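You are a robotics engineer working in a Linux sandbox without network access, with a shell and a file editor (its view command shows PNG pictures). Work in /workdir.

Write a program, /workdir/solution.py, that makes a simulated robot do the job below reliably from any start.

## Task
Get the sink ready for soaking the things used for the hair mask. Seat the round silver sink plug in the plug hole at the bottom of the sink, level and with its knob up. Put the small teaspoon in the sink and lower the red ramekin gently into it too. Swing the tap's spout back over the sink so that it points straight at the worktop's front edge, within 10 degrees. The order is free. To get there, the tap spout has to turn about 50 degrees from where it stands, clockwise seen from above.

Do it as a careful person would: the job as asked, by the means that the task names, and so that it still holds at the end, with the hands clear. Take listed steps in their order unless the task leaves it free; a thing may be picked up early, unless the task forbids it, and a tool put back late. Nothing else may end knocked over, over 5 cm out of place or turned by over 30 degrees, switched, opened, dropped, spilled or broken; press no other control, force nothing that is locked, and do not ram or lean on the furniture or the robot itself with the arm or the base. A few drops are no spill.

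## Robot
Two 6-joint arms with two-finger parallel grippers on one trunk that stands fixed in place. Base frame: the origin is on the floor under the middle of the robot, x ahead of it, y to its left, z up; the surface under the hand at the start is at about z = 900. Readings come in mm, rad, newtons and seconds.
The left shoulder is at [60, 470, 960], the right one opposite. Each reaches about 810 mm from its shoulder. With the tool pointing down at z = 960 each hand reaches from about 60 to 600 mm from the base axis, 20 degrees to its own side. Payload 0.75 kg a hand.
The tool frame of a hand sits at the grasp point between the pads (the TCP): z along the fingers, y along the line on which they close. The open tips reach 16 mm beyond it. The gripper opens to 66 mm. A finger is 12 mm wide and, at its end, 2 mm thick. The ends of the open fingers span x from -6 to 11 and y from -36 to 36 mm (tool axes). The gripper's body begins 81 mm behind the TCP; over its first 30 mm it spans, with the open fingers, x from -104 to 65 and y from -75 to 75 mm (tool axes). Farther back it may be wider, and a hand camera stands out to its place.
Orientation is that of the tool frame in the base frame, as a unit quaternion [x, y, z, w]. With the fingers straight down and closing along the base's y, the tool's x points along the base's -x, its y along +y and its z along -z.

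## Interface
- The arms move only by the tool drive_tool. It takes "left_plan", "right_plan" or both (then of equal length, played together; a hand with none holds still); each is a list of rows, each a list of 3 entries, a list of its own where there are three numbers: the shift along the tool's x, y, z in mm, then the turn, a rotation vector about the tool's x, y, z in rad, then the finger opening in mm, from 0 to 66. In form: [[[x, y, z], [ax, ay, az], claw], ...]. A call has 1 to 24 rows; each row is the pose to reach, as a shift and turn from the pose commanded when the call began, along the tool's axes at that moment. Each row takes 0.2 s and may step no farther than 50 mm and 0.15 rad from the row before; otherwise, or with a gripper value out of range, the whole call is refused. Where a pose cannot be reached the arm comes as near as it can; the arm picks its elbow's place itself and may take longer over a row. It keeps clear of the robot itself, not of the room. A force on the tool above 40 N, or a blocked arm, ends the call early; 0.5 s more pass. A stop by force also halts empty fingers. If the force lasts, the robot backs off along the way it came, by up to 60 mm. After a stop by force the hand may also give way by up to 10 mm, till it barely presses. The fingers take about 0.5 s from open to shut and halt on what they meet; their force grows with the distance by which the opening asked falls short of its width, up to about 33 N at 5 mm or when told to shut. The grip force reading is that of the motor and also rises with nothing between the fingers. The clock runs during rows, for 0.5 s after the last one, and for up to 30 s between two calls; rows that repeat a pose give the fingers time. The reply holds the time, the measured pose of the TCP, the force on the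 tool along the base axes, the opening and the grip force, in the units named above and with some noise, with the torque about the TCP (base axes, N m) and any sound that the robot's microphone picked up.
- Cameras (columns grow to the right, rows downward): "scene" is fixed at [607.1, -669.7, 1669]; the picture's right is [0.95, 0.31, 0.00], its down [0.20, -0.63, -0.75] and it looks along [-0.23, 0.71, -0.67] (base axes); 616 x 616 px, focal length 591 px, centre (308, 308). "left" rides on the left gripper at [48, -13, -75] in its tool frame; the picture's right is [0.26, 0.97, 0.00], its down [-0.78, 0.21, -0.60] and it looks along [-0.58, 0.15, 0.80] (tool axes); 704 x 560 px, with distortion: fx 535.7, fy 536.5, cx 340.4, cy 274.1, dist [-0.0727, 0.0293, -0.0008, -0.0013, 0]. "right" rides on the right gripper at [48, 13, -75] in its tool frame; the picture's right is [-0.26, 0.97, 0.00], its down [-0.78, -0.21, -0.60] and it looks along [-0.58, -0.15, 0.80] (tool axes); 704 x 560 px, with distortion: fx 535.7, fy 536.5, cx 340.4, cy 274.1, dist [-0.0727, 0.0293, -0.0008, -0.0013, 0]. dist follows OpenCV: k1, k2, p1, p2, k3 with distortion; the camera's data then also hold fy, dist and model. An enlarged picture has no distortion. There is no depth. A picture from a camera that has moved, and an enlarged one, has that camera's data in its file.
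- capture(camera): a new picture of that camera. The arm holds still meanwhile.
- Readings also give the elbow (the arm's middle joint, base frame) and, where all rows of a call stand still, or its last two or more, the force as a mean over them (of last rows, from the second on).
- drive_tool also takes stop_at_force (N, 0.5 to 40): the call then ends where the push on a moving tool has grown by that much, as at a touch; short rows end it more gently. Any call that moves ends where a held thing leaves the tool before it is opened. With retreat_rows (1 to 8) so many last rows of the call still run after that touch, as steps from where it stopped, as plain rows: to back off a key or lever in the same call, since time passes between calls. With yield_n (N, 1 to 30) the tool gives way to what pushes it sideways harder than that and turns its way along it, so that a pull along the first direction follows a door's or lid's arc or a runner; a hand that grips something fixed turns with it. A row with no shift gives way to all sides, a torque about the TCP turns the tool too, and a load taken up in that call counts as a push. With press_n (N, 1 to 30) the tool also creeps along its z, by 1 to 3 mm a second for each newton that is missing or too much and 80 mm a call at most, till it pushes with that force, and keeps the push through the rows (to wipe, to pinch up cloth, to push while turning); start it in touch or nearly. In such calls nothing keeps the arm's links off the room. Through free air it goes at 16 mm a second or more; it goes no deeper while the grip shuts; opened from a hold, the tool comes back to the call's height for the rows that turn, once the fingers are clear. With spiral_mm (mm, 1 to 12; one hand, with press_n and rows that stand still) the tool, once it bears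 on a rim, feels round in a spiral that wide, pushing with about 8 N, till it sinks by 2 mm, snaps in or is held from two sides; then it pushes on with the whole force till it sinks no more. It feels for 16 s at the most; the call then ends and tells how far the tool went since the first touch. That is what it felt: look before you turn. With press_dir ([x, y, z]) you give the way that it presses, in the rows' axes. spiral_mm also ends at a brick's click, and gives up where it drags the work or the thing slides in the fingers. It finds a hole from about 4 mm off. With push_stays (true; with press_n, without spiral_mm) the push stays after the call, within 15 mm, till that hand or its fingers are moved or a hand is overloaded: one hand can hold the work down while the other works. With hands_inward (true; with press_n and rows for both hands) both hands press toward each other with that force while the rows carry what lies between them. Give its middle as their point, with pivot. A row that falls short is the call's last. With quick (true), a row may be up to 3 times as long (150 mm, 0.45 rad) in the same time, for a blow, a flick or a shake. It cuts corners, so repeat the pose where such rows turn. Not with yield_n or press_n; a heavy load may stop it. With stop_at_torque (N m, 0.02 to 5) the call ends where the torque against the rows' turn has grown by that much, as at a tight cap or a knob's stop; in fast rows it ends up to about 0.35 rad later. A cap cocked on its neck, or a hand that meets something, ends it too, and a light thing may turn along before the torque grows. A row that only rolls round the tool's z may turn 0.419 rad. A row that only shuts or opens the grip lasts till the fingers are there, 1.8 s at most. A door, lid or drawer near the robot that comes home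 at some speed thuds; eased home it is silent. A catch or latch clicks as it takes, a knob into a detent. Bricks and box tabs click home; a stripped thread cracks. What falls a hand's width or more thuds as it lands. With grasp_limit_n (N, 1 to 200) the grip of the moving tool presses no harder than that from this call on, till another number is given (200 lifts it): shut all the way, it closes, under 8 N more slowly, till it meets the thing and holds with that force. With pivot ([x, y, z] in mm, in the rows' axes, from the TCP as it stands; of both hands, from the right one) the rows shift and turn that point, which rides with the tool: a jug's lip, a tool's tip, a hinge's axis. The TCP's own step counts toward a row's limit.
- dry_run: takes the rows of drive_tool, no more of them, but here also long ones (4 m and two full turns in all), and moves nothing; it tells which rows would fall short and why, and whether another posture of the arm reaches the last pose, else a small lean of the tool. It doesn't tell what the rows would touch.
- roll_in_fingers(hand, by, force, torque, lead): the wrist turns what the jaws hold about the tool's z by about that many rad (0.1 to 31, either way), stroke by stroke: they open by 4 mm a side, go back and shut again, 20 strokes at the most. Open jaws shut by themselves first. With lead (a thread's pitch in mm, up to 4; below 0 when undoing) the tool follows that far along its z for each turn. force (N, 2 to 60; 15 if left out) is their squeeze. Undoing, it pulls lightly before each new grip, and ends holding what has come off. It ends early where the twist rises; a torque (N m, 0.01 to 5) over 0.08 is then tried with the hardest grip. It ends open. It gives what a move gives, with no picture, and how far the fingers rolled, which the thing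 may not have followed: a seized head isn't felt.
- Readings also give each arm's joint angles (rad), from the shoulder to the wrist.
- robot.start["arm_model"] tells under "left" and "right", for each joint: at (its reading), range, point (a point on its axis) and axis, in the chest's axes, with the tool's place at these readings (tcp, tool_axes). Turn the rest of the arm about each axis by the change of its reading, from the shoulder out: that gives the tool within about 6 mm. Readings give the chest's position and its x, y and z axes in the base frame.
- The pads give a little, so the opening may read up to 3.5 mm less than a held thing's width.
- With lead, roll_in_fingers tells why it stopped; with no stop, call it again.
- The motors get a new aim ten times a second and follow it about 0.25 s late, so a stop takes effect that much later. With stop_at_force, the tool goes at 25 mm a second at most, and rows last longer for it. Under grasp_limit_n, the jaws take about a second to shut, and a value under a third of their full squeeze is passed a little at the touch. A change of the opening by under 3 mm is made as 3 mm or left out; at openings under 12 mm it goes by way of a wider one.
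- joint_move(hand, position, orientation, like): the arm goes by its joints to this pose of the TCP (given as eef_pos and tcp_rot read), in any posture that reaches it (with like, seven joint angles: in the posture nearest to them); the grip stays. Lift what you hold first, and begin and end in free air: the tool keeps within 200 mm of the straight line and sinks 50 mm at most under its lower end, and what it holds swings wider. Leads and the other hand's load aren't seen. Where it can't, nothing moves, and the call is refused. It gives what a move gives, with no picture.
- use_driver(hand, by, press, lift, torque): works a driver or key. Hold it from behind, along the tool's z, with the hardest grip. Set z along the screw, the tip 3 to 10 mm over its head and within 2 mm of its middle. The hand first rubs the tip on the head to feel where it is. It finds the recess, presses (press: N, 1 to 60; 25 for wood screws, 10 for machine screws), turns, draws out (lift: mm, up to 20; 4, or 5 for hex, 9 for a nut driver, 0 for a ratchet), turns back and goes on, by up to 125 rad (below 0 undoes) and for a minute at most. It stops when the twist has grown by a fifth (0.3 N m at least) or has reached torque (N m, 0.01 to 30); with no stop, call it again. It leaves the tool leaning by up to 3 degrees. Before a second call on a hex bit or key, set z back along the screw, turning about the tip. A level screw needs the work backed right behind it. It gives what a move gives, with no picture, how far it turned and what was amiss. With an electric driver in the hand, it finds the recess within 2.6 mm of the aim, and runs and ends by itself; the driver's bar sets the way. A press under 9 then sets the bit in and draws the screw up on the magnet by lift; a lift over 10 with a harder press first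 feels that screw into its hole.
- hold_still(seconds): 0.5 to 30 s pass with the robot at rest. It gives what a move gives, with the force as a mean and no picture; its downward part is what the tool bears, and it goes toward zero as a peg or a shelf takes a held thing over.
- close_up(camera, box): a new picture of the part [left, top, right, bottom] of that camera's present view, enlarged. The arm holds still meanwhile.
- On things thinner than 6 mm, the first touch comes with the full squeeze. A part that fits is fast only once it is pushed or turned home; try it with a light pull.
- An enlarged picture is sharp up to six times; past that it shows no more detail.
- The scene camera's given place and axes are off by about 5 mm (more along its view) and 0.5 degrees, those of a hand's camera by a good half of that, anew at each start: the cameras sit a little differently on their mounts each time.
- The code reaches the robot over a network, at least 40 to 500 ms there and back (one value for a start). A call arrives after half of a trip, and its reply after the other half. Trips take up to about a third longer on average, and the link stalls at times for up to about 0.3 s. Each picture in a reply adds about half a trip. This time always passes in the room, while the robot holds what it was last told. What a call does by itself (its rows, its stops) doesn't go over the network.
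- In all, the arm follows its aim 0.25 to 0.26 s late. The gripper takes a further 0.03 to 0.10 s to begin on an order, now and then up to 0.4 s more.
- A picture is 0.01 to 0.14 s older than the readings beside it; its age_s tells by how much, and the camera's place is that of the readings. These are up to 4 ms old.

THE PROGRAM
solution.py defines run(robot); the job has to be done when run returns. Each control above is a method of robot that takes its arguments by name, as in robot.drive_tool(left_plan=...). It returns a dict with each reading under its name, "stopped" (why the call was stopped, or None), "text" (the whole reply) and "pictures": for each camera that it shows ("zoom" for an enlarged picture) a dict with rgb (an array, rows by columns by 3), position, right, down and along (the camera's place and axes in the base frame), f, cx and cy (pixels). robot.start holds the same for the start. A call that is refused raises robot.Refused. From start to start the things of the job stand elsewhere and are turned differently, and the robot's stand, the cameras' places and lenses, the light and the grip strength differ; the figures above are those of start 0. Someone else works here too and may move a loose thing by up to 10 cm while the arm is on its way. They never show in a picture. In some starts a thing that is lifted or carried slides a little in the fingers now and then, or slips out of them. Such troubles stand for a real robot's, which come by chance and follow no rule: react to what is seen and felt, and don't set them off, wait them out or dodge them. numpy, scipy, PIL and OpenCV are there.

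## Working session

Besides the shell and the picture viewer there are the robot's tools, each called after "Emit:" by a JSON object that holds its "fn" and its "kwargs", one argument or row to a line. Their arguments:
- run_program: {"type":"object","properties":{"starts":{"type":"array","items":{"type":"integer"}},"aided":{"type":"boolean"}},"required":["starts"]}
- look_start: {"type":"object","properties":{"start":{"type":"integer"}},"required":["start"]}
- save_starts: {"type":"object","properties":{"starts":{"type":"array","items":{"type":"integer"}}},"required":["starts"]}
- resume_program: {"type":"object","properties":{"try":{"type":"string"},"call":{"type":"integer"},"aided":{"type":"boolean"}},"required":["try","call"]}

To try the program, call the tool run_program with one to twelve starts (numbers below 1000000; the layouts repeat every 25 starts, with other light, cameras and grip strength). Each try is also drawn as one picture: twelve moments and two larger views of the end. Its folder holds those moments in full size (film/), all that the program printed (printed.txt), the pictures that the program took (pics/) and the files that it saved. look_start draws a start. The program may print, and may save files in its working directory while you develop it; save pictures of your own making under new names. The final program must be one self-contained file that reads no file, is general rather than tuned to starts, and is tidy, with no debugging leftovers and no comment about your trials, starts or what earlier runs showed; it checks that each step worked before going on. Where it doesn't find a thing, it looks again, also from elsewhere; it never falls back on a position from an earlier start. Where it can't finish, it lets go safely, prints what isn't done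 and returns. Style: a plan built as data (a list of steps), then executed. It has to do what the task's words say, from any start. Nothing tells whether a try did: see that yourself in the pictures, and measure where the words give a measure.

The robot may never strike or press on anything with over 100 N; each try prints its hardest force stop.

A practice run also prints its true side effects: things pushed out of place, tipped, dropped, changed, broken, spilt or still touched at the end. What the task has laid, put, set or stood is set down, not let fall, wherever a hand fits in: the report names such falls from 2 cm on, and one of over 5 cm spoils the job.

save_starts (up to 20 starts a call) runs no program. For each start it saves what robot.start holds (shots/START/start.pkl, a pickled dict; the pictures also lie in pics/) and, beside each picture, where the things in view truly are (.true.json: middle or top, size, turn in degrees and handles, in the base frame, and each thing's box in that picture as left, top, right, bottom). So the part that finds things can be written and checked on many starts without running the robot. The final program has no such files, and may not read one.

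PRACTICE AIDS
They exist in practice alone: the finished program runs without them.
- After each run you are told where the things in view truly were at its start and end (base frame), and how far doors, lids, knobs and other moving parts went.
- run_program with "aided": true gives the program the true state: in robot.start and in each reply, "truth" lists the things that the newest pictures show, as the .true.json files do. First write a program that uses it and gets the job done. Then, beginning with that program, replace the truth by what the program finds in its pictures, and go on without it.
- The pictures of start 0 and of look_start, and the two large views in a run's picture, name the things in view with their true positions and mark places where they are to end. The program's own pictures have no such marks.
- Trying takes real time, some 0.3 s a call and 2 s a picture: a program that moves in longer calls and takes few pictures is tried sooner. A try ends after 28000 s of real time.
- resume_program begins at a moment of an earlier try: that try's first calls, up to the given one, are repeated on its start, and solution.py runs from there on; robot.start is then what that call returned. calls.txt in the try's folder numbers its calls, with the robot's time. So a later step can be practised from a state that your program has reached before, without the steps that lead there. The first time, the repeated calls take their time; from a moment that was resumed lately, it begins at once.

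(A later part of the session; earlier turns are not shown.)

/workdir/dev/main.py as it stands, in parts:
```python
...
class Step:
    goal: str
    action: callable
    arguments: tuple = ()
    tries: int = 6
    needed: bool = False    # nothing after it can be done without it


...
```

Emit:
{"fn": "run_program", "kwargs": {
  "starts": [41,49,0,3,8,13,22,5]
}}

```text
start 41: the program ran to its end; ended at 109 s after 85 calls; force stops 0; side effects: none; picture: runs/026_start41/film.png
truly, at the start (base frame, mm): plug middle [276.0, 144.0, 913.0], turned 112.0 degrees; kitchen sink plug hole top [575.0, 278.0, 730.0], turned -90.0 degrees; teaspoon middle [271.0, 288.0, 908.0], turned -135.0 degrees; sink bowl middle [547.0, 278.0, 742.0], turned -90.0 degrees; ramekin middle [319.0, -76.0, 923.0], turned 84.0 degrees; tap spout middle [730.0, 218.0, 1172.0], turned to 50.0 degrees (shut 0.0, open 60.0); dish brush middle [420.0, 625.0, 920.0], turned 2.0 degrees; ramekin middle [550.0, -375.0, 923.0], turned -90.0 degrees; silicone spatula middle [518.0, -590.0, 906.0], turned -87.0 degrees; kitchen scale tare button middle [523.0, -281.0, 919.0], slid to -0.0 (shut 0.0, open 2.0); egg bowl middle [675.0, -490.0, 934.0], turned -90.0 degrees; egg middle [680.0, -469.0, 927.0], turned 84.0 degrees; egg middle [680.0, -510.0, 928.0], turned -83.0 degrees; sponge middle [650.0, 615.0, 916.0]
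truly, at the end (base frame, mm): plug middle [575.0, 280.0, 744.0], turned 154.0 degrees; kitchen sink plug hole top [575.0, 278.0, 730.0], turned -90.0 degrees; teaspoon middle [271.0, 288.0, 908.0], turned -135.0 degrees; sink bowl middle [547.0, 278.0, 742.0], turned -90.0 degrees; ramekin middle [319.0, -76.0, 923.0], turned 84.0 degrees; tap spout middle [730.0, 218.0, 1172.0], turned to 50.0 degrees (shut 0.0, open 60.0); ramekin middle [550.0, -375.0, 923.0], turned -90.0 degrees; silicone spatula middle [518.0, -590.0, 906.0], turned -87.0 degrees; kitchen scale tare button middle [523.0, -281.0, 919.0], slid to -0.0 (shut 0.0, open 2.0); egg bowl middle [675.0, -490.0, 934.0], turned -90.0 degrees; egg middle [680.0, -469.0, 927.0], turned 84.0 degrees; egg middle [680.0, -510.0, 928.0], turned -83.0 degrees
truly, parts that move: tap spout turns from 0 (shut) to 60 (open) degrees: 50 at the start, 50 to 50 on the way, 50 at the end; kitchen scale tare button slides from 0 (shut) to 2 (open) mm: -0 at the start, -0 to -0 on the way, -0 at the end; tap lever turns from 0 (shut) to 40 (open) degrees: 0 at the start, 0 to 0 on the way, 0 at the end

start 49: the program ran to its end; ended at 216 s after 156 calls; force stops 0; side effects: none; picture: runs/026_start49/film.png
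truly, at the start (base frame, mm): plug middle [265.0, 125.0, 913.0], turned -117.0 degrees; kitchen sink plug hole top [575.0, 278.0, 730.0], turned -90.0 degrees; teaspoon middle [266.0, 321.0, 907.0], turned -94.0 degrees; sink bowl middle [547.0, 278.0, 742.0], turned -90.0 degrees; ramekin middle [317.0, -124.0, 923.0], turned -92.0 degrees; tap spout middle [730.0, 218.0, 1172.0], turned to 50.0 degrees (shut 0.0, open 60.0); dish brush middle [420.0, 625.0, 920.0], turned 2.0 degrees; ramekin middle [550.0, -375.0, 923.0], turned -90.0 degrees; silicone spatula middle [518.0, -590.0, 906.0], turned -87.0 degrees; kitchen scale tare button middle [523.0, -281.0, 919.0], slid to -0.0 (shut 0.0, open 2.0); egg bowl middle [675.0, -490.0, 934.0], turned -90.0 degrees; egg middle [680.0, -469.0, 927.0], turned 84.0 degrees; egg middle [680.0, -510.0, 928.0], turned -83.0 degrees
truly, at the end (base frame, mm): plug middle [571.0, 279.0, 744.0], turned 143.0 degrees; kitchen sink plug hole top [575.0, 278.0, 730.0], turned -90.0 degrees; teaspoon middle [266.0, 321.0, 907.0], turned -94.0 degrees; sink bowl middle [547.0, 278.0, 742.0], turned -90.0 degrees; ramekin middle [317.0, -124.0, 923.0], turned -92.0 degrees; tap spout middle [730.0, 218.0, 1172.0], turned to 50.0 degrees (shut 0.0, open 60.0); dish brush middle [420.0, 625.0, 920.0], turned 2.0 degrees; ramekin middle [550.0, -375.0, 923.0], turned -90.0 degrees; silicone spatula middle [518.0, -590.0, 906.0], turned -87.0 degrees; kitchen scale tare button middle [523.0, -281.0, 919.0], slid to -0.0 (shut 0.0, open 2.0); egg bowl middle [675.0, -490.0, 934.0], turned -90.0 degrees; egg middle [680.0, -469.0, 927.0], turned 84.0 degrees; egg middle [680.0, -510.0, 928.0], turned -83.0 degrees; sponge middle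 [650.0, 615.0, 916.0]
truly, parts that move: tap spout turns from 0 (shut) to 60 (open) degrees: 50 at the start, 50 to 50 on the way, 50 at the end; kitchen scale tare button slides from 0 (shut) to 2 (open) mm: -0 at the start, -0 to -0 on the way, -0 at the end; tap lever turns from 0 (shut) to 40 (open) degrees: 0 at the start, 0 to 0 on the way, 0 at the end

start 0: the program ran to its end; ended at 143 s after 86 calls; force stops 0; side effects: none; picture: runs/026_start0/film.png
truly, at the start (base frame, mm): plug middle [268.0, 77.0, 913.0], turned 179.0 degrees; kitchen sink plug hole top [575.0, 278.0, 730.0], turned -90.0 degrees; teaspoon middle [290.0, 211.0, 907.0], turned 68.0 degrees; sink bowl middle [547.0, 278.0, 742.0], turned -90.0 degrees; ramekin middle [368.0, -95.0, 923.0], turned 171.0 degrees; tap spout middle [730.0, 218.0, 1172.0], turned to 50.0 degrees (shut 0.0, open 60.0); dish brush middle [420.0, 625.0, 920.0], turned 2.0 degrees; ramekin middle [550.0, -375.0, 923.0], turned -90.0 degrees; silicone spatula middle [518.0, -590.0, 906.0], turned -87.0 degrees; kitchen scale tare button middle [523.0, -281.0, 919.0], slid to -0.0 (shut 0.0, open 2.0); egg bowl middle [675.0, -490.0, 934.0], turned -90.0 degrees; egg middle [680.0, -469.0, 927.0], turned 84.0 degrees; egg middle [680.0, -510.0, 928.0], turned -83.0 degrees
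truly, at the end (base frame, mm): plug middle [574.0, 279.0, 744.0], turned -141.0 degrees; kitchen sink plug hole top [575.0, 278.0, 730.0], turned -90.0 degrees; teaspoon middle [290.0, 211.0, 907.0], turned 68.0 degrees; sink bowl middle [547.0, 278.0, 742.0], turned -90.0 degrees; ramekin middle [368.0, -95.0, 923.0], turned 171.0 degrees; tap spout middle [730.0, 218.0, 1172.0], turned to 50.0 degrees (shut 0.0, open 60.0); dish brush middle [420.0, 625.0, 920.0], turned 2.0 degrees; ramekin middle [550.0, -375.0, 923.0], turned -90.0 degrees; silicone spatula middle [518.0, -590.0, 906.0], turned -87.0 degrees; kitchen scale tare button middle [523.0, -281.0, 919.0], slid to -0.0 (shut 0.0, open 2.0); egg bowl middle [675.0, -490.0, 934.0], turned -90.0 degrees; egg middle [680.0, -469.0, 927.0], turned 84.0 degrees; sponge middle [650.0, 615.0, 916.0]; egg middle [680.0, -510.0, 928.0], turned -83.0 degrees
truly, parts that move: tap spout turns from 0 (shut) to 60 (open) degrees: 50 at the start, 50 to 50 on the way, 50 at the end; kitchen scale tare button slides from 0 (shut) to 2 (open) mm: -0 at the start, -0 to -0 on the way, -0 at the end; tap lever turns from 0 (shut) to 40 (open) degrees: 0 at the start, 0 to 0 on the way, 0 at the end

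start 3: the program ran to its end; ended at 139 s after 105 calls; force stops 0; side effects: none; picture: runs/026_start3/film.png
truly, at the start (base frame, mm): plug middle [314.0, 142.0, 913.0], turned -96.0 degrees; kitchen sink plug hole top [625.0, 328.0, 730.0], turned -90.0 degrees; teaspoon middle [327.0, 303.0, 907.0], turned 111.0 degrees; sink bowl middle [597.0, 328.0, 742.0], turned -90.0 degrees; ramekin middle [410.0, -19.0, 923.0], turned 149.0 degrees; tap spout middle [780.0, 268.0, 1172.0], turned to 50.0 degrees (shut 0.0, open 60.0); dish brush middle [470.0, 675.0, 920.0], turned 2.0 degrees; silicone spatula middle [568.0, -540.0, 906.0], turned -87.0 degrees; ramekin middle [600.0, -325.0, 923.0], turned -90.0 degrees
truly, at the end (base frame, mm): plug middle [622.0, 330.0, 743.0], turned -57.0 degrees; kitchen sink plug hole top [625.0, 328.0, 730.0], turned -90.0 degrees; teaspoon middle [327.0, 303.0, 907.0], turned 111.0 degrees; sink bowl middle [597.0, 328.0, 742.0], turned -90.0 degrees; ramekin middle [410.0, -19.0, 923.0], turned 149.0 degrees; tap spout middle [780.0, 268.0, 1172.0], turned to 50.0 degrees (shut 0.0, open 60.0); silicone spatula middle [568.0, -540.0, 906.0], turned -87.0 degrees; ramekin middle [600.0, -325.0, 923.0], turned -90.0 degrees; kitchen scale tare button middle [573.0, -231.0, 919.0], slid to -0.0 (shut 0.0, open 2.0)
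truly, parts that move: tap spout turns from 0 (shut) to 60 (open) degrees: 50 at the start, 50 to 50 on the way, 50 at the end; tap lever turns from 0 (shut) to 40 (open) degrees: 0 at the start, 0 to 0 on the way, 0 at the end; kitchen scale tare button slides from 0 (shut) to 2 (open) mm: -0 at the start, -0 to -0 on the way, -0 at the end

start 8: the program ran to its end; ended at 105 s after 91 calls; force stops 0; side effects: none; picture: runs/026_start8/film.png
truly, at the start (base frame, mm): plug middle [324.0, 204.0, 913.0], turned -97.0 degrees; kitchen sink plug hole top [625.0, 328.0, 730.0], turned -90.0 degrees; teaspoon middle [343.0, 327.0, 907.0], turned -96.0 degrees; sink bowl middle [597.0, 328.0, 742.0], turned -90.0 degrees; ramekin middle [393.0, -28.0, 923.0], turned -115.0 degrees; tap spout middle [780.0, 268.0, 1172.0], turned to 50.0 degrees (shut 0.0, open 60.0); dish brush middle [470.0, 675.0, 920.0], turned 2.0 degrees; silicone spatula middle [568.0, -540.0, 906.0], turned -87.0 degrees; ramekin middle [600.0, -325.0, 923.0], turned -90.0 degrees; kitchen scale tare button middle [573.0, -231.0, 919.0], slid to -0.0 (shut 0.0, open 2.0)
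truly, at the end (base frame, mm): plug middle [625.0, 328.0, 744.0], turned -71.0 degrees; kitchen sink plug hole top [625.0, 328.0, 730.0], turned -90.0 degrees; teaspoon middle [343.0, 327.0, 907.0], turned -96.0 degrees; sink bowl middle [597.0, 328.0, 742.0], turned -90.0 degrees; ramekin middle [393.0, -28.0, 923.0], turned -115.0 degrees; tap spout middle [780.0, 268.0, 1172.0], turned to 50.0 degrees (shut 0.0, open 60.0); dish brush middle [470.0, 675.0, 920.0], turned 2.0 degrees; silicone spatula middle [568.0, -540.0, 906.0], turned -87.0 degrees; ramekin middle [600.0, -325.0, 923.0], turned -90.0 degrees; kitchen scale tare button middle [573.0, -231.0, 919.0], slid to -0.0 (shut 0.0, open 2.0)
truly, parts that move: tap spout turns from 0 (shut) to 60 (open) degrees: 50 at the start, 50 to 50 on the way, 50 at the end; kitchen scale tare button slides from 0 (shut) to 2 (open) mm: -0 at the start, -0 to -0 on the way, -0 at the end; tap lever turns from 0 (shut) to 40 (open) degrees: 0 at the start, 0 to 0 on the way, 0 at the end

start 13: the program ran to its end; ended at 129 s after 111 calls; force stops 0; side effects: none; picture: runs/026_start13/film.png
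truly, at the start (base frame, mm): plug middle [268.0, 195.0, 913.0], turned 140.0 degrees; kitchen sink plug hole top [575.0, 228.0, 730.0], turned -90.0 degrees; teaspoon middle [280.0, 405.0, 907.0], turned 111.0 degrees; sink bowl middle [547.0, 228.0, 742.0], turned -90.0 degrees; ramekin middle [274.0, 72.0, 923.0], turned -100.0 degrees; tap spout middle [730.0, 168.0, 1172.0], turned to 50.0 degrees (shut 0.0, open 60.0); dish brush middle [420.0, 575.0, 920.0], turned 2.0 degrees; ramekin middle [550.0, -425.0, 923.0], turned -90.0 degrees; kitchen scale tare button middle [523.0, -331.0, 919.0], slid to -0.0 (shut 0.0, open 2.0); silicone spatula middle [518.0, -640.0, 906.0], turned -87.0 degrees; top left kitchen unit drawer middle [478.0, -422.0, 770.0], slid to 0.0 (shut 0.0, open 475.0); sponge middle [650.0, 565.0, 916.0]; kitchen scale middle [605.0, -270.0, 909.0], turned -86.0 degrees; egg bowl middle [675.0, -540.0, 934.0], turned -90.0 degrees; egg middle [680.0, -519.0, 927.0], turned 84.0 degrees
truly, at the end (base frame, mm): plug middle [575.0, 229.0, 744.0], turned -148.0 degrees; kitchen sink plug hole top [575.0, 228.0, 730.0], turned -90.0 degrees; teaspoon middle [280.0, 405.0, 907.0], turned 111.0 degrees; sink bowl middle [547.0, 228.0, 742.0], turned -90.0 degrees; ramekin middle [274.0, 72.0, 923.0], turned -100.0 degrees; tap spout middle [730.0, 168.0, 1172.0], turned to 50.0 degrees (shut 0.0, open 60.0); ramekin middle [550.0, -425.0, 923.0], turned -90.0 degrees; kitchen scale tare button middle [523.0, -331.0, 919.0], slid to -0.0 (shut 0.0, open 2.0); silicone spatula middle [518.0, -640.0, 906.0], turned -87.0 degrees; top left kitchen unit drawer middle [478.0, -422.0, 770.0], slid to 0.0 (shut 0.0, open 475.0); kitchen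 scale middle [605.0, -270.0, 909.0], turned -86.0 degrees; egg bowl middle [675.0, -540.0, 934.0], turned -90.0 degrees; egg middle [680.0, -519.0, 927.0], turned 84.0 degrees
truly, parts that move: tap spout turns from 0 (shut) to 60 (open) degrees: 50 at the start, 50 to 50 on the way, 50 at the end; kitchen scale tare button slides from 0 (shut) to 2 (open) mm: -0 at the start, -0 to -0 on the way, -0 at the end; top left kitchen unit drawer slides from 0 (shut) to 475 (open) mm: 0 at the start, 0 to 0 on the way, 0 at the end; tap lever turns from 0 (shut) to 40 (open) degrees: 0 at the start, 0 to 0 on the way, 0 at the end

start 22: the program ran to its end; ended at 104 s after 88 calls; force stops 0; side effects: none; picture: runs/026_start22/film.png
truly, at the start (base frame, mm): plug middle [277.0, 256.0, 913.0], turned -179.0 degrees; kitchen sink plug hole top [575.0, 278.0, 730.0], turned -90.0 degrees; teaspoon middle [278.0, 392.0, 907.0], turned -50.0 degrees; sink bowl middle [547.0, 278.0, 742.0], turned -90.0 degrees; ramekin middle [350.0, -57.0, 923.0], turned -169.0 degrees; tap spout middle [730.0, 218.0, 1172.0], turned to 50.0 degrees (shut 0.0, open 60.0); dish brush middle [420.0, 625.0, 920.0], turned 2.0 degrees; ramekin middle [550.0, -375.0, 923.0], turned -90.0 degrees; silicone spatula middle [518.0, -590.0, 906.0], turned -87.0 degrees; kitchen scale tare button middle [523.0, -281.0, 919.0], slid to -0.0 (shut 0.0, open 2.0); egg bowl middle [675.0, -490.0, 934.0], turned -90.0 degrees; egg middle [680.0, -469.0, 927.0], turned 84.0 degrees; egg middle [680.0, -510.0, 928.0], turned -83.0 degrees
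truly, at the end (base frame, mm): plug middle [574.0, 276.0, 743.0], turned -158.0 degrees; kitchen sink plug hole top [575.0, 278.0, 730.0], turned -90.0 degrees; teaspoon middle [278.0, 392.0, 907.0], turned -50.0 degrees; sink bowl middle [547.0, 278.0, 742.0], turned -90.0 degrees; ramekin middle [350.0, -57.0, 923.0], turned -169.0 degrees; tap spout middle [730.0, 218.0, 1172.0], turned to 50.0 degrees (shut 0.0, open 60.0); dish brush middle [420.0, 625.0, 920.0], turned 2.0 degrees; ramekin middle [550.0, -375.0, 923.0], turned -90.0 degrees; silicone spatula middle [518.0, -590.0, 906.0], turned -87.0 degrees; kitchen scale tare button middle [523.0, -281.0, 919.0], slid to -0.0 (shut 0.0, open 2.0); egg bowl middle [675.0, -490.0, 934.0], turned -90.0 degrees; egg middle [680.0, -469.0, 927.0], turned 84.0 degrees; egg middle [680.0, -510.0, 928.0], turned -83.0 degrees
truly, parts that move: tap spout turns from 0 (shut) to 60 (open) degrees: 50 at the start, 50 to 50 on the way, 50 at the end; kitchen scale tare button slides from 0 (shut) to 2 (open) mm: -0 at the start, -0 to -0 on the way, -0 at the end; tap lever turns from 0 (shut) to 40 (open) degrees: 0 at the start, 0 to 0 on the way, 0 at the end

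start 5: the program ran to its end; ended at 121 s after 91 calls; force stops 0; side effects: none; picture: runs/026_start5/film.png
truly, at the start (base frame, mm): plug middle [275.0, 124.0, 913.0], turned -9.0 degrees; kitchen sink plug hole top [575.0, 278.0, 730.0], turned -90.0 degrees; teaspoon middle [277.0, 263.0, 908.0], turned 43.0 degrees; sink bowl middle [547.0, 278.0, 742.0], turned -90.0 degrees; ramekin middle [342.0, -146.0, 923.0], turned 129.0 degrees; tap spout middle [730.0, 218.0, 1172.0], turned to 50.0 degrees (shut 0.0, open 60.0); dish brush middle [420.0, 625.0, 920.0], turned 2.0 degrees; ramekin middle [550.0, -375.0, 923.0], turned -90.0 degrees; silicone spatula middle [518.0, -590.0, 906.0], turned -87.0 degrees; kitchen scale tare button middle [523.0, -281.0, 919.0], slid to -0.0 (shut 0.0, open 2.0); egg bowl middle [675.0, -490.0, 934.0], turned -90.0 degrees; egg middle [680.0, -469.0, 927.0], turned 84.0 degrees; egg middle [680.0, -510.0, 928.0], turned -83.0 degrees; sponge middle [650.0, 615.0, 916.0]
truly, at the end (base frame, mm): plug middle [575.0, 279.0, 743.0], turned 27.0 degrees; kitchen sink plug hole top [575.0, 278.0, 730.0], turned -90.0 degrees; teaspoon middle [277.0, 263.0, 908.0], turned 43.0 degrees; sink bowl middle [547.0, 278.0, 742.0], turned -90.0 degrees; ramekin middle [342.0, -146.0, 923.0], turned 129.0 degrees; tap spout middle [730.0, 218.0, 1172.0], turned to 50.0 degrees (shut 0.0, open 60.0); dish brush middle [420.0, 625.0, 920.0], turned 2.0 degrees; ramekin middle [550.0, -375.0, 923.0], turned -90.0 degrees; silicone spatula middle [518.0, -590.0, 906.0], turned -87.0 degrees; kitchen scale tare button middle [523.0, -281.0, 919.0], slid to -0.0 (shut 0.0, open 2.0); egg bowl middle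 [675.0, -490.0, 934.0], turned -90.0 degrees; egg middle [680.0, -469.0, 927.0], turned 84.0 degrees; sponge middle [650.0, 615.0, 916.0]; egg middle [680.0, -510.0, 928.0], turned -83.0 degrees
truly, parts that move: tap spout turns from 0 (shut) to 60 (open) degrees: 50 at the start, 50 to 50 on the way, 50 at the end; kitchen scale tare button slides from 0 (shut) to 2 (open) mm: -0 at the start, -0 to -0 on the way, -0 at the end; tap lever turns from 0 (shut) to 40 (open) degrees: 0 at the start, 0 to 0 on the way, 0 at the end
```

```bash
cd /workdir; for r in runs/026_*; do echo "== $r"; grep -v -E "near|touch|spot|Done|hole \[|cpu" $r/out.txt | tail -n +3 | cut -c1-110; done
```

```text
== runs/026_start0
[35] Error: DROP plug -20 [-218. -138.  253.]
[36] Setback while trying to seat the plug in the plug hole: dropped
[48] survey [('plug', array([319.6, 135.3,  -0. ]))]
[50] confirm plug [334.07 121.41 900.67   0.02  -0.01   0.  ] 0.79
[58] gripped plug left 19.4 turn 0 tilt 20
[84] seat plug [-1.5  1.   0. ] [575.26 278.82 730.1    0.03   0.02  -0.  ]
== runs/026_start13
[36] Error: DROP plug 26 [-171.  -18.  246.]
[37] Setback while trying to seat the plug in the plug hole: dropped
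[49] survey []
[51] scan plug [344.44 221.5  761.07   0.     0.     0.  ] 0.07
[53] scan plug [411.67 176.79 748.21   0.    -0.01  -0.  ] 0.10
[55] scan plug [597.93 131.92 713.38  -0.06  -0.02   0.  ] 0.74
[58] confirm plug [588.9  133.34 731.86  -0.02   0.01  -0.  ] 0.89
[75] gripped plug left 19.5 turn -0 tilt 26
[109] seat plug [0.5 0.5 0. ] [577.43 225.77 730.8   -0.02  -0.    -0.  ]
== runs/026_start22
[34] Error: DROP plug -10 [-212.   -8.  247.]
[35] Setback while trying to seat the plug in the plug hole: dropped
[47] survey [('plug', array([327.2, 257.2,   0. ]))]
[49] confirm plug [334.11 268.09 898.69   0.04  -0.01  -0.  ] 0.70
[58] gripped plug left 19.0 turn 1 tilt 20
[86] seat plug [-1. -2.  0.] [575.41 278.13 728.75   0.04   0.    -0.  ]
== runs/026_start3
[29] confirm plug [336.61  76.95 903.99  -0.04  -0.04  -0.  ] 0.87
[31] confirm plug [333.72  75.23 900.95  -0.04  -0.04  -0.  ] 0.87
[43] gripped plug left 18.9 turn 1 tilt 20
[46] Error: DROP plug -12 [-224. -175.  248.]
[47] Setback while trying to seat the plug in the plug hole: dropped
[59] survey [('plug', array([376. , 129.3,  -0. ]))]
[61] confirm plug [388.16 122.94 906.05  -0.03  -0.03  -0.  ] 0.74
[75] gripped plug left 18.9 turn 1 tilt 20
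[103] seat plug [-3.5  2.   0. ] [629.61 327.12 731.49  -0.02  -0.05  -0.  ]
== runs/026_start41
[34] Error: DROP plug -13 [-220.  -99.  249.]
[35] Setback while trying to seat the plug in the plug hole: dropped
[47] survey [('plug', array([305.9, 166.1,   0. ]))]
[49] confirm plug [309.94 161.7  904.02  -0.04  -0.03  -0.  ] 0.81
[58] gripped plug left 19.4 turn -1 tilt 20
[83] seat plug [0. 2. 0.] [575.17 276.   731.88  -0.02   0.01  -0.  ]
== runs/026_start49
[37] Error: DROP plug 8 [-201.  -97.  252.]
[38] Setback while trying to seat the plug in the plug hole: dropped
[50] survey []
[52] scan plug [456.42 226.58 750.09   0.01  -0.01   0.  ] 0.72
[55] confirm plug [459.62 222.48 730.95   0.03  -0.    -0.  ] 0.90
[69] gripped plug left 19.7 turn -59 tilt 20
[72] Setback while trying to seat the plug in the plug hole: it slipped out of the fingers
[85] survey []
[87] scan plug [499.36 249.58 724.62   0.03   0.03  -0.  ] 0.92
[89] confirm plug [500.22 247.73 727.42   0.03   0.03  -0.  ] 0.93
[97] gripped plug left 19.6 turn 0 tilt 20
[100] Setback while trying to seat the plug in the plug hole: it slipped out of the fingers
[113] survey []
[115] scan plug [536.19 263.23 718.24  -0.    -0.02  -0.  ] 0.86
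[117] confirm plug [535.63 262.43 724.27   0.01   0.    -0.  ] 0.87
[126] gripped plug left 19.6 turn 0 tilt 20
[154] seat plug [-4.  1.  0.] [570.9  282.21 729.03   0.01   0.02  -0.  ]
== runs/026_start5
[35] Error: DROP plug -13 [-223. -109.  249.]
[36] Setback while trying to seat the plug in the plug hole: dropped
[48] survey [('plug', array([321.3, 172.5,  -0. ]))]
[50] confirm plug [335.46 148.07 905.61  -0.02  -0.01   0.  ] 0.74
[52] confirm plug [334.71 147.25 903.94  -0.03  -0.01  -0.  ] 0.78
[61] gripped plug left 19.6 turn 0 tilt 20
[89] seat plug [-0.5  1.   0. ] [578.96 276.16 730.49  -0.01  -0.02  -0.  ]
== runs/026_start8
[35] Error: DROP plug -12 [-211.  -91.  246.]
[36] Setback while trying to seat the plug in the plug hole: dropped
[48] survey [('plug', array([391.6, 243.4,   0. ]))]
[50] confirm plug [393.   227.81 903.04   0.01  -0.03  -0.  ] 0.81
[63] gripped plug left 19.6 turn 1 tilt 20
[89] seat plug [-0.5  0.   0. ] [630.09 328.29 730.43   0.02  -0.02  -0.  ]
```

```bash
cd /workdir && sed -i 's/    tries: int = 6/    tries: int = 8/' dev/main.py && sed -e 's/^_BAND.*/_BAND = (-25, 45)/' -e 's/^PLAN\[:\].*/PLAN[:] = PLAN[:5] + PLAN[6:7] + PLAN[-1:]; _done.add(PLUG)/' dev/t_drop2.py > dev/t_drop3.py && cat dev/main.py dev/hook.py dev/t_drop3.py > solution.py; tail -3 solution.py
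```

```text
Job.carry = _dropping
_BAND = (-25, 45)
PLAN[:] = PLAN[:5] + PLAN[6:7] + PLAN[-1:]; _done.add(PLUG)
```

Emit:
{"fn": "run_program", "kwargs": {
  "starts": [1,2,4,6,9,14,16,21]
}}

```text
start 1: the program ran to its end; ended at 225 s after 149 calls; force stops 0; side effects: none; picture: runs/027_start1/film.png
truly, at the start (base frame, mm): plug middle [271.0, 147.0, 913.0], turned -42.0 degrees; kitchen sink plug hole top [575.0, 278.0, 730.0], turned -90.0 degrees; teaspoon middle [286.0, 443.0, 907.0], turned -98.0 degrees; sink bowl middle [547.0, 278.0, 742.0], turned -90.0 degrees; ramekin middle [305.0, -96.0, 923.0], turned 157.0 degrees; tap spout middle [730.0, 218.0, 1172.0], turned to 50.0 degrees (shut 0.0, open 60.0); dish brush middle [420.0, 625.0, 920.0], turned 2.0 degrees; ramekin middle [550.0, -375.0, 923.0], turned -90.0 degrees; silicone spatula middle [518.0, -590.0, 906.0], turned -87.0 degrees; kitchen scale tare button middle [523.0, -281.0, 919.0], slid to -0.0 (shut 0.0, open 2.0); egg bowl middle [675.0, -490.0, 934.0], turned -90.0 degrees; egg middle [680.0, -469.0, 927.0], turned 84.0 degrees; egg middle [680.0, -510.0, 928.0], turned -83.0 degrees; sponge middle [650.0, 615.0, 916.0]
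truly, at the end (base frame, mm): plug middle [575.0, 278.0, 744.0], turned -6.0 degrees; kitchen sink plug hole top [575.0, 278.0, 730.0], turned -90.0 degrees; teaspoon middle [498.0, 367.0, 737.0], turned -148.0 degrees; sink bowl middle [547.0, 278.0, 742.0], turned -90.0 degrees; ramekin middle [305.0, -96.0, 923.0], turned 157.0 degrees; tap spout middle [730.0, 218.0, 1172.0], turned to 50.0 degrees (shut 0.0, open 60.0); dish brush middle [420.0, 625.0, 920.0], turned 2.0 degrees; ramekin middle [550.0, -375.0, 923.0], turned -90.0 degrees; silicone spatula middle [518.0, -590.0, 906.0], turned -87.0 degrees; kitchen scale tare button middle [523.0, -281.0, 919.0], slid to -0.0 (shut 0.0, open 2.0); egg bowl middle [675.0, -490.0, 934.0], turned -90.0 degrees; egg middle [680.0, -469.0, 927.0], turned 84.0 degrees; sponge middle [650.0, 615.0, 916.0]; egg middle [680.0, -510.0, 928.0], turned -83.0 degrees
truly, parts that move: tap spout turns from 0 (shut) to 60 (open) degrees: 50 at the start, 50 to 50 on the way, 50 at the end; kitchen scale tare button slides from 0 (shut) to 2 (open) mm: -0 at the start, -0 to -0 on the way, -0 at the end; tap lever turns from 0 (shut) to 40 (open) degrees: 0 at the start, 0 to 0 on the way, 0 at the end

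start 2: the program ran to its end; ended at 264 s after 190 calls; force stops 0; side effects: none; picture: runs/027_start2/film.png
truly, at the start (base frame, mm): plug middle [278.0, 157.0, 913.0], turned -112.0 degrees; kitchen sink plug hole top [575.0, 278.0, 730.0], turned -90.0 degrees; teaspoon middle [270.0, 277.0, 907.0], turned -129.0 degrees; sink bowl middle [547.0, 278.0, 742.0], turned -90.0 degrees; ramekin middle [342.0, -122.0, 923.0], turned -80.0 degrees; tap spout middle [730.0, 218.0, 1172.0], turned to 50.0 degrees (shut 0.0, open 60.0); dish brush middle [420.0, 625.0, 920.0], turned 2.0 degrees; ramekin middle [550.0, -375.0, 923.0], turned -90.0 degrees; silicone spatula middle [518.0, -590.0, 906.0], turned -87.0 degrees; kitchen scale tare button middle [523.0, -281.0, 919.0], slid to -0.0 (shut 0.0, open 2.0); top left kitchen unit drawer middle [478.0, -372.0, 770.0], slid to 0.0 (shut 0.0, open 475.0); egg bowl middle [675.0, -490.0, 934.0], turned -90.0 degrees; egg middle [680.0, -469.0, 927.0], turned 84.0 degrees; egg middle [680.0, -510.0, 928.0], turned -83.0 degrees; sponge middle [650.0, 615.0, 916.0]
truly, at the end (base frame, mm): plug middle [574.0, 279.0, 744.0], turned -80.0 degrees; kitchen sink plug hole top [575.0, 278.0, 730.0], turned -90.0 degrees; teaspoon middle [484.0, 372.0, 737.0], turned 6.0 degrees; sink bowl middle [547.0, 278.0, 742.0], turned -90.0 degrees; ramekin middle [342.0, -122.0, 923.0], turned -80.0 degrees; tap spout middle [730.0, 218.0, 1172.0], turned to 50.0 degrees (shut 0.0, open 60.0); dish brush middle [420.0, 625.0, 920.0], turned 2.0 degrees; ramekin middle [550.0, -375.0, 923.0], turned -90.0 degrees; silicone spatula middle [518.0, -590.0, 906.0], turned -87.0 degrees; kitchen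 scale tare button middle [523.0, -281.0, 919.0], slid to -0.0 (shut 0.0, open 2.0); top left kitchen unit drawer middle [478.0, -372.0, 770.0], slid to 0.0 (shut 0.0, open 475.0); egg bowl middle [675.0, -490.0, 934.0], turned -90.0 degrees; egg middle [680.0, -469.0, 927.0], turned 84.0 degrees; egg middle [680.0, -510.0, 928.0], turned -83.0 degrees
truly, parts that move: tap spout turns from 0 (shut) to 60 (open) degrees: 50 at the start, 50 to 50 on the way, 50 at the end; kitchen scale tare button slides from 0 (shut) to 2 (open) mm: -0 at the start, -0 to -0 on the way, -0 at the end; top left kitchen unit drawer slides from 0 (shut) to 475 (open) mm: 0 at the start, 0 to 0 on the way, 0 at the end; tap lever turns from 0 (shut) to 40 (open) degrees: 0 at the start, 0 to 0 on the way, 0 at the end; left kitchen unit sink cupboard door turns from 0 (shut) to 94 (open) degrees: 0 at the start, 0 to 0 on the way, 0 at the end

start 4: the program ran to its end; ended at 175 s after 120 calls; force stops 0; side effects: teaspoon was dropped, not set down; teaspoon was let fall 15 cm into its place; picture: runs/027_start4/film.png
truly, at the start (base frame, mm): plug middle [271.0, 171.0, 913.0], turned 121.0 degrees; kitchen sink plug hole top [575.0, 228.0, 730.0], turned -90.0 degrees; teaspoon middle [265.0, 410.0, 907.0], turned 107.0 degrees; sink bowl middle [547.0, 228.0, 742.0], turned -90.0 degrees; ramekin middle [272.0, 2.0, 923.0], turned 4.0 degrees; tap spout middle [730.0, 168.0, 1172.0], turned to 50.0 degrees (shut 0.0, open 60.0); dish brush middle [420.0, 575.0, 920.0], turned 2.0 degrees; ramekin middle [550.0, -425.0, 923.0], turned -90.0 degrees; silicone spatula middle [518.0, -640.0, 906.0], turned -87.0 degrees; sponge middle [650.0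, 565.0, 916.0]; kitchen scale middle [605.0, -270.0, 909.0], turned -86.0 degrees; egg bowl middle [675.0, -540.0, 934.0], turned -90.0 degrees; egg middle [680.0, -519.0, 927.0], turned 84.0 degrees
truly, at the end (base frame, mm): plug middle [577.0, 225.0, 743.0], turned 154.0 degrees; kitchen sink plug hole top [575.0, 228.0, 730.0], turned -90.0 degrees; teaspoon middle [422.0, 315.0, 737.0], turned -109.0 degrees; sink bowl middle [547.0, 228.0, 742.0], turned -90.0 degrees; ramekin middle [272.0, 2.0, 923.0], turned 4.0 degrees; tap spout middle [730.0, 168.0, 1172.0], turned to 50.0 degrees (shut 0.0, open 60.0); dish brush middle [420.0, 575.0, 920.0], turned 2.0 degrees; ramekin middle [550.0, -425.0, 923.0], turned -90.0 degrees; silicone spatula middle [518.0, -640.0, 906.0], turned -87.0 degrees; sponge middle [650.0, 565.0, 916.0]; kitchen scale middle [605.0, -270.0, 909.0], turned -86.0 degrees; egg bowl middle [675.0, -540.0, 934.0], turned -90.0 degrees; egg middle [680.0, -519.0, 927.0], turned 84.0 degrees; egg middle [680.0, -560.0, 928.0], turned -83.0 degrees
truly, parts that move: tap spout turns from 0 (shut) to 60 (open) degrees: 50 at the start, 50 to 50 on the way, 50 at the end; tap lever turns from 0 (shut) to 40 (open) degrees: 0 at the start, 0 to 0 on the way, 0 at the end; kitchen scale tare button slides from 0 (shut) to 2 (open) mm: -0 at the start, -0 to -0 on the way, -0 at the end

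start 6: the program ran to its end; ended at 229 s after 196 calls; force stops 0; side effects: none; picture: runs/027_start6/film.png
truly, at the start (base frame, mm): plug middle [258.0, 144.0, 913.0], turned -83.0 degrees; kitchen sink plug hole top [575.0, 278.0, 730.0], turned -90.0 degrees; teaspoon middle [276.0, 332.0, 907.0], turned -82.0 degrees; sink bowl middle [547.0, 278.0, 742.0], turned -90.0 degrees; ramekin middle [355.0, -57.0, 923.0], turned -25.0 degrees; tap spout middle [730.0, 218.0, 1172.0], turned to 50.0 degrees (shut 0.0, open 60.0); dish brush middle [420.0, 625.0, 920.0], turned 2.0 degrees; ramekin middle [550.0, -375.0, 923.0], turned -90.0 degrees; silicone spatula middle [518.0, -590.0, 906.0], turned -87.0 degrees; top left kitchen unit drawer middle [478.0, -372.0, 770.0], slid to 0.0 (shut 0.0, open 475.0); egg bowl middle [675.0, -490.0, 934.0], turned -90.0 degrees; egg middle [680.0, -469.0, 927.0], turned 84.0 degrees; egg middle [680.0, -510.0, 928.0], turned -83.0 degrees; sponge middle [650.0, 615.0, 916.0]
truly, at the end (base frame, mm): plug middle [574.0, 278.0, 744.0], turned -45.0 degrees; kitchen sink plug hole top [575.0, 278.0, 730.0], turned -90.0 degrees; teaspoon middle [488.0, 369.0, 737.0], turned 7.0 degrees; sink bowl middle [547.0, 278.0, 742.0], turned -90.0 degrees; ramekin middle [355.0, -57.0, 923.0], turned -25.0 degrees; tap spout middle [730.0, 218.0, 1172.0], turned to 50.0 degrees (shut 0.0, open 60.0); ramekin middle [550.0, -375.0, 923.0], turned -90.0 degrees; silicone spatula middle [518.0, -590.0, 906.0], turned -87.0 degrees; kitchen scale tare button middle [523.0, -281.0, 919.0], slid to -0.0 (shut 0.0, open 2.0); top left kitchen unit drawer middle [478.0, -372.0, 770.0], slid to 0.0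 (shut 0.0, open 475.0); egg bowl middle [675.0, -490.0, 934.0], turned -90.0 degrees; egg middle [680.0, -469.0, 927.0], turned 84.0 degrees; egg middle [680.0, -510.0, 928.0], turned -83.0 degrees
truly, parts that move: tap spout turns from 0 (shut) to 60 (open) degrees: 50 at the start, 50 to 50 on the way, 50 at the end; top left kitchen unit drawer slides from 0 (shut) to 475 (open) mm: 0 at the start, 0 to 0 on the way, 0 at the end; tap lever turns from 0 (shut) to 40 (open) degrees: 0 at the start, 0 to 0 on the way, 0 at the end; kitchen scale tare button slides from 0 (shut) to 2 (open) mm: -0 at the start, -0 to -0 on the way, -0 at the end; left kitchen unit sink cupboard door turns from 0 (shut) to 94 (open) degrees: 0 at the start, 0 to 0 on the way, 0 at the end

start 9: the program ran to its end; ended at 218 s after 165 calls; force stops 0; side effects: none; picture: runs/027_start9/film.png
truly, at the start (base frame, mm): plug middle [265.0, 118.0, 913.0], turned -157.0 degrees; kitchen sink plug hole top [575.0, 328.0, 730.0], turned -90.0 degrees; teaspoon middle [265.0, 293.0, 907.0], turned 117.0 degrees; sink bowl middle [547.0, 328.0, 742.0], turned -90.0 degrees; ramekin middle [322.0, -77.0, 923.0], turned -63.0 degrees; tap spout middle [730.0, 268.0, 1172.0], turned to 50.0 degrees (shut 0.0, open 60.0); dish brush middle [420.0, 675.0, 920.0], turned 2.0 degrees; silicone spatula middle [518.0, -540.0, 906.0], turned -87.0 degrees; ramekin middle [550.0, -325.0, 923.0], turned -90.0 degrees; kitchen scale tare button middle [523.0, -231.0, 919.0], slid to -0.0 (shut 0.0, open 2.0); spoon middle [585.0, -645.0, 909.0], turned -82.0 degrees; egg bowl middle [675.0, -440.0, 934.0], turned -90.0 degrees; egg middle [680.0, -460.0, 928.0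], turned -83.0 degrees; egg middle [680.0, -419.0, 927.0], turned 84.0 degrees
truly, at the end (base frame, mm): plug middle [575.0, 328.0, 744.0], turned -111.0 degrees; kitchen sink plug hole top [575.0, 328.0, 730.0], turned -90.0 degrees; teaspoon middle [496.0, 424.0, 737.0], turned -175.0 degrees; sink bowl middle [547.0, 328.0, 742.0], turned -90.0 degrees; ramekin middle [322.0, -77.0, 923.0], turned -63.0 degrees; tap spout middle [730.0, 268.0, 1172.0], turned to 50.0 degrees (shut 0.0, open 60.0); dish brush middle [420.0, 675.0, 920.0], turned 2.0 degrees; silicone spatula middle [518.0, -540.0, 906.0], turned -87.0 degrees; ramekin middle [550.0, -325.0, 923.0], turned -90.0 degrees; kitchen scale tare button middle [523.0, -231.0, 919.0], slid to -0.0 (shut 0.0, open 2.0); spoon middle [585.0, -645.0, 909.0], turned -82.0 degrees; egg bowl middle [675.0, -440.0, 934.0], turned -90.0 degrees; egg middle [680.0, -460.0, 928.0], turned -83.0 degrees; egg middle [680.0, -419.0, 927.0], turned 84.0 degrees
truly, parts that move: tap spout turns from 0 (shut) to 60 (open) degrees: 50 at the start, 50 to 50 on the way, 50 at the end; kitchen scale tare button slides from 0 (shut) to 2 (open) mm: -0 at the start, -0 to -0 on the way, -0 at the end; tap lever turns from 0 (shut) to 40 (open) degrees: 0 at the start, 0 to 0 on the way, 0 at the end

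start 14: the program ran to its end; ended at 268 s after 180 calls; force stops 0; side effects: none; picture: runs/027_start14/film.png
truly, at the start (base frame, mm): plug middle [285.0, 225.0, 913.0], turned 61.0 degrees; kitchen sink plug hole top [575.0, 328.0, 730.0], turned -90.0 degrees; teaspoon middle [296.0, 387.0, 907.0], turned -92.0 degrees; sink bowl middle [547.0, 328.0, 742.0], turned -90.0 degrees; ramekin middle [276.0, 4.0, 923.0], turned 59.0 degrees; tap spout middle [730.0, 268.0, 1172.0], turned to 50.0 degrees (shut 0.0, open 60.0); dish brush middle [420.0, 675.0, 920.0], turned 2.0 degrees; silicone spatula middle [518.0, -540.0, 906.0], turned -87.0 degrees; ramekin middle [550.0, -325.0, 923.0], turned -90.0 degrees; kitchen scale tare button middle [523.0, -231.0, 919.0], slid to -0.0 (shut 0.0, open 2.0); spoon middle [585.0, -645.0, 909.0], turned -82.0 degrees; egg bowl middle [675.0, -440.0, 934.0], turned -90.0 degrees; egg middle [680.0, -460.0, 928.0], turned -83.0 degrees; egg middle [680.0, -419.0, 927.0], turned 84.0 degrees
truly, at the end (base frame, mm): plug middle [576.0, 330.0, 744.0], turned 92.0 degrees; kitchen sink plug hole top [575.0, 328.0, 730.0], turned -90.0 degrees; teaspoon middle [485.0, 429.0, 737.0], turned 1.0 degrees; sink bowl middle [547.0, 328.0, 742.0], turned -90.0 degrees; ramekin middle [276.0, 4.0, 923.0], turned 59.0 degrees; tap spout middle [730.0, 268.0, 1172.0], turned to 50.0 degrees (shut 0.0, open 60.0); silicone spatula middle [518.0, -540.0, 906.0], turned -87.0 degrees; ramekin middle [550.0, -325.0, 923.0], turned -90.0 degrees; kitchen scale tare button middle [523.0, -231.0, 919.0], slid to -0.0 (shut 0.0, open 2.0); spoon middle [585.0, -645.0, 909.0], turned -82.0 degrees;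 egg bowl middle [675.0, -440.0, 934.0], turned -90.0 degrees; egg middle [680.0, -460.0, 928.0], turned -83.0 degrees; egg middle [680.0, -419.0, 927.0], turned 84.0 degrees
truly, parts that move: tap spout turns from 0 (shut) to 60 (open) degrees: 50 at the start, 50 to 50 on the way, 50 at the end; kitchen scale tare button slides from 0 (shut) to 2 (open) mm: -0 at the start, -0 to -0 on the way, -0 at the end; tap lever turns from 0 (shut) to 40 (open) degrees: 0 at the start, 0 to 0 on the way, 0 at the end

start 16: the program ran to its end; ended at 225 s after 176 calls; force stops 0; side effects: none; picture: runs/027_start16/film.png
truly, at the start (base frame, mm): plug middle [276.0, 144.0, 913.0], turned 112.0 degrees; kitchen sink plug hole top [575.0, 278.0, 730.0], turned -90.0 degrees; teaspoon middle [271.0, 288.0, 908.0], turned -135.0 degrees; sink bowl middle [547.0, 278.0, 742.0], turned -90.0 degrees; ramekin middle [319.0, -76.0, 923.0], turned 84.0 degrees; tap spout middle [730.0, 218.0, 1172.0], turned to 50.0 degrees (shut 0.0, open 60.0); dish brush middle [420.0, 625.0, 920.0], turned 2.0 degrees; ramekin middle [550.0, -375.0, 923.0], turned -90.0 degrees; silicone spatula middle [518.0, -590.0, 906.0], turned -87.0 degrees; kitchen scale tare button middle [523.0, -281.0, 919.0], slid to -0.0 (shut 0.0, open 2.0); egg bowl middle [675.0, -490.0, 934.0], turned -90.0 degrees; egg middle [680.0, -469.0, 927.0], turned 84.0 degrees; egg middle [680.0, -510.0, 928.0], turned -83.0 degrees; sponge middle [650.0, 615.0, 916.0]
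truly, at the end (base frame, mm): plug middle [575.0, 278.0, 744.0], turned 152.0 degrees; kitchen sink plug hole top [575.0, 278.0, 730.0], turned -90.0 degrees; teaspoon middle [504.0, 391.0, 737.0], turned 63.0 degrees; sink bowl middle [547.0, 278.0, 742.0], turned -90.0 degrees; ramekin middle [319.0, -76.0, 923.0], turned 84.0 degrees; tap spout middle [730.0, 218.0, 1172.0], turned to 50.0 degrees (shut 0.0, open 60.0); dish brush middle [420.0, 625.0, 920.0], turned 2.0 degrees; ramekin middle [550.0, -375.0, 923.0], turned -90.0 degrees; silicone spatula middle [518.0, -590.0, 906.0], turned -87.0 degrees; kitchen scale tare button middle [523.0, -281.0, 919.0], slid to -0.0 (shut 0.0, open 2.0); egg bowl middle [675.0, -490.0, 934.0], turned -90.0 degrees; egg middle [680.0, -469.0, 927.0], turned 84.0 degrees; sponge middle [650.0, 615.0, 916.0]; egg middle [680.0, -510.0, 928.0], turned -83.0 degrees
truly, parts that move: tap spout turns from 0 (shut) to 60 (open) degrees: 50 at the start, 50 to 50 on the way, 50 at the end; kitchen scale tare button slides from 0 (shut) to 2 (open) mm: -0 at the start, -0 to -0 on the way, -0 at the end; tap lever turns from 0 (shut) to 40 (open) degrees: 0 at the start, 0 to 0 on the way, 0 at the end

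start 21: the program ran to its end; ended at 697 s after 483 calls; force stops 0; side effects: units sink drain1 plug was dropped, not set down; teaspoon was dropped, not set down; teaspoon was let fall 18 cm into its place; picture: runs/027_start21/film.png
truly, at the start (base frame, mm): plug middle [272.0, 171.0, 913.0], turned 134.0 degrees; kitchen sink plug hole top [575.0, 278.0, 730.0], turned -90.0 degrees; teaspoon middle [275.0, 412.0, 907.0], turned -50.0 degrees; sink bowl middle [547.0, 278.0, 742.0], turned -90.0 degrees; ramekin middle [283.0, -31.0, 923.0], turned 13.0 degrees; tap spout middle [730.0, 218.0, 1172.0], turned to 50.0 degrees (shut 0.0, open 60.0); dish brush middle [420.0, 625.0, 920.0], turned 2.0 degrees; ramekin middle [550.0, -375.0, 923.0], turned -90.0 degrees; silicone spatula middle [518.0, -590.0, 906.0], turned -87.0 degrees; top left kitchen unit drawer middle [478.0, -372.0, 770.0], slid to 0.0 (shut 0.0, open 475.0); egg bowl middle [675.0, -490.0, 934.0], turned -90.0 degrees; egg middle [680.0, -469.0, 927.0], turned 84.0 degrees; egg middle [680.0, -510.0, 928.0], turned -83.0 degrees
truly, at the end (base frame, mm): kitchen sink plug hole top [575.0, 278.0, 730.0], turned -90.0 degrees; sink bowl middle [547.0, 278.0, 742.0], turned -90.0 degrees; ramekin middle [283.0, -31.0, 923.0], turned 13.0 degrees; tap spout middle [730.0, 218.0, 1172.0], turned to 50.0 degrees (shut 0.0, open 60.0); ramekin middle [550.0, -375.0, 923.0], turned -90.0 degrees; silicone spatula middle [518.0, -590.0, 906.0], turned -87.0 degrees; kitchen scale tare button middle [523.0, -281.0, 919.0], slid to -0.0 (shut 0.0, open 2.0); top left kitchen unit drawer middle [478.0, -372.0, 770.0], slid to 0.0 (shut 0.0, open 475.0); egg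 bowl middle [675.0, -490.0, 934.0], turned -90.0 degrees; egg middle [680.0, -469.0, 927.0], turned 84.0 degrees; egg middle [680.0, -510.0, 928.0], turned -83.0 degrees; sponge middle [650.0, 615.0, 916.0]
truly, parts that move: tap spout turns from 0 (shut) to 60 (open) degrees: 50 at the start, 50 to 50 on the way, 50 at the end; top left kitchen unit drawer slides from 0 (shut) to 475 (open) mm: 0 at the start, 0 to 0 on the way, 0 at the end; tap lever turns from 0 (shut) to 40 (open) degrees: 0 at the start, 0 to 0 on the way, 0 at the end; kitchen scale tare button slides from 0 (shut) to 2 (open) mm: -0 at the start, -0 to -0 on the way, -0 at the end; kettle switch turns from 0 (shut) to 14 (open) degrees: 0 at the start, 0 to 0 on the way, 0 at the end
```

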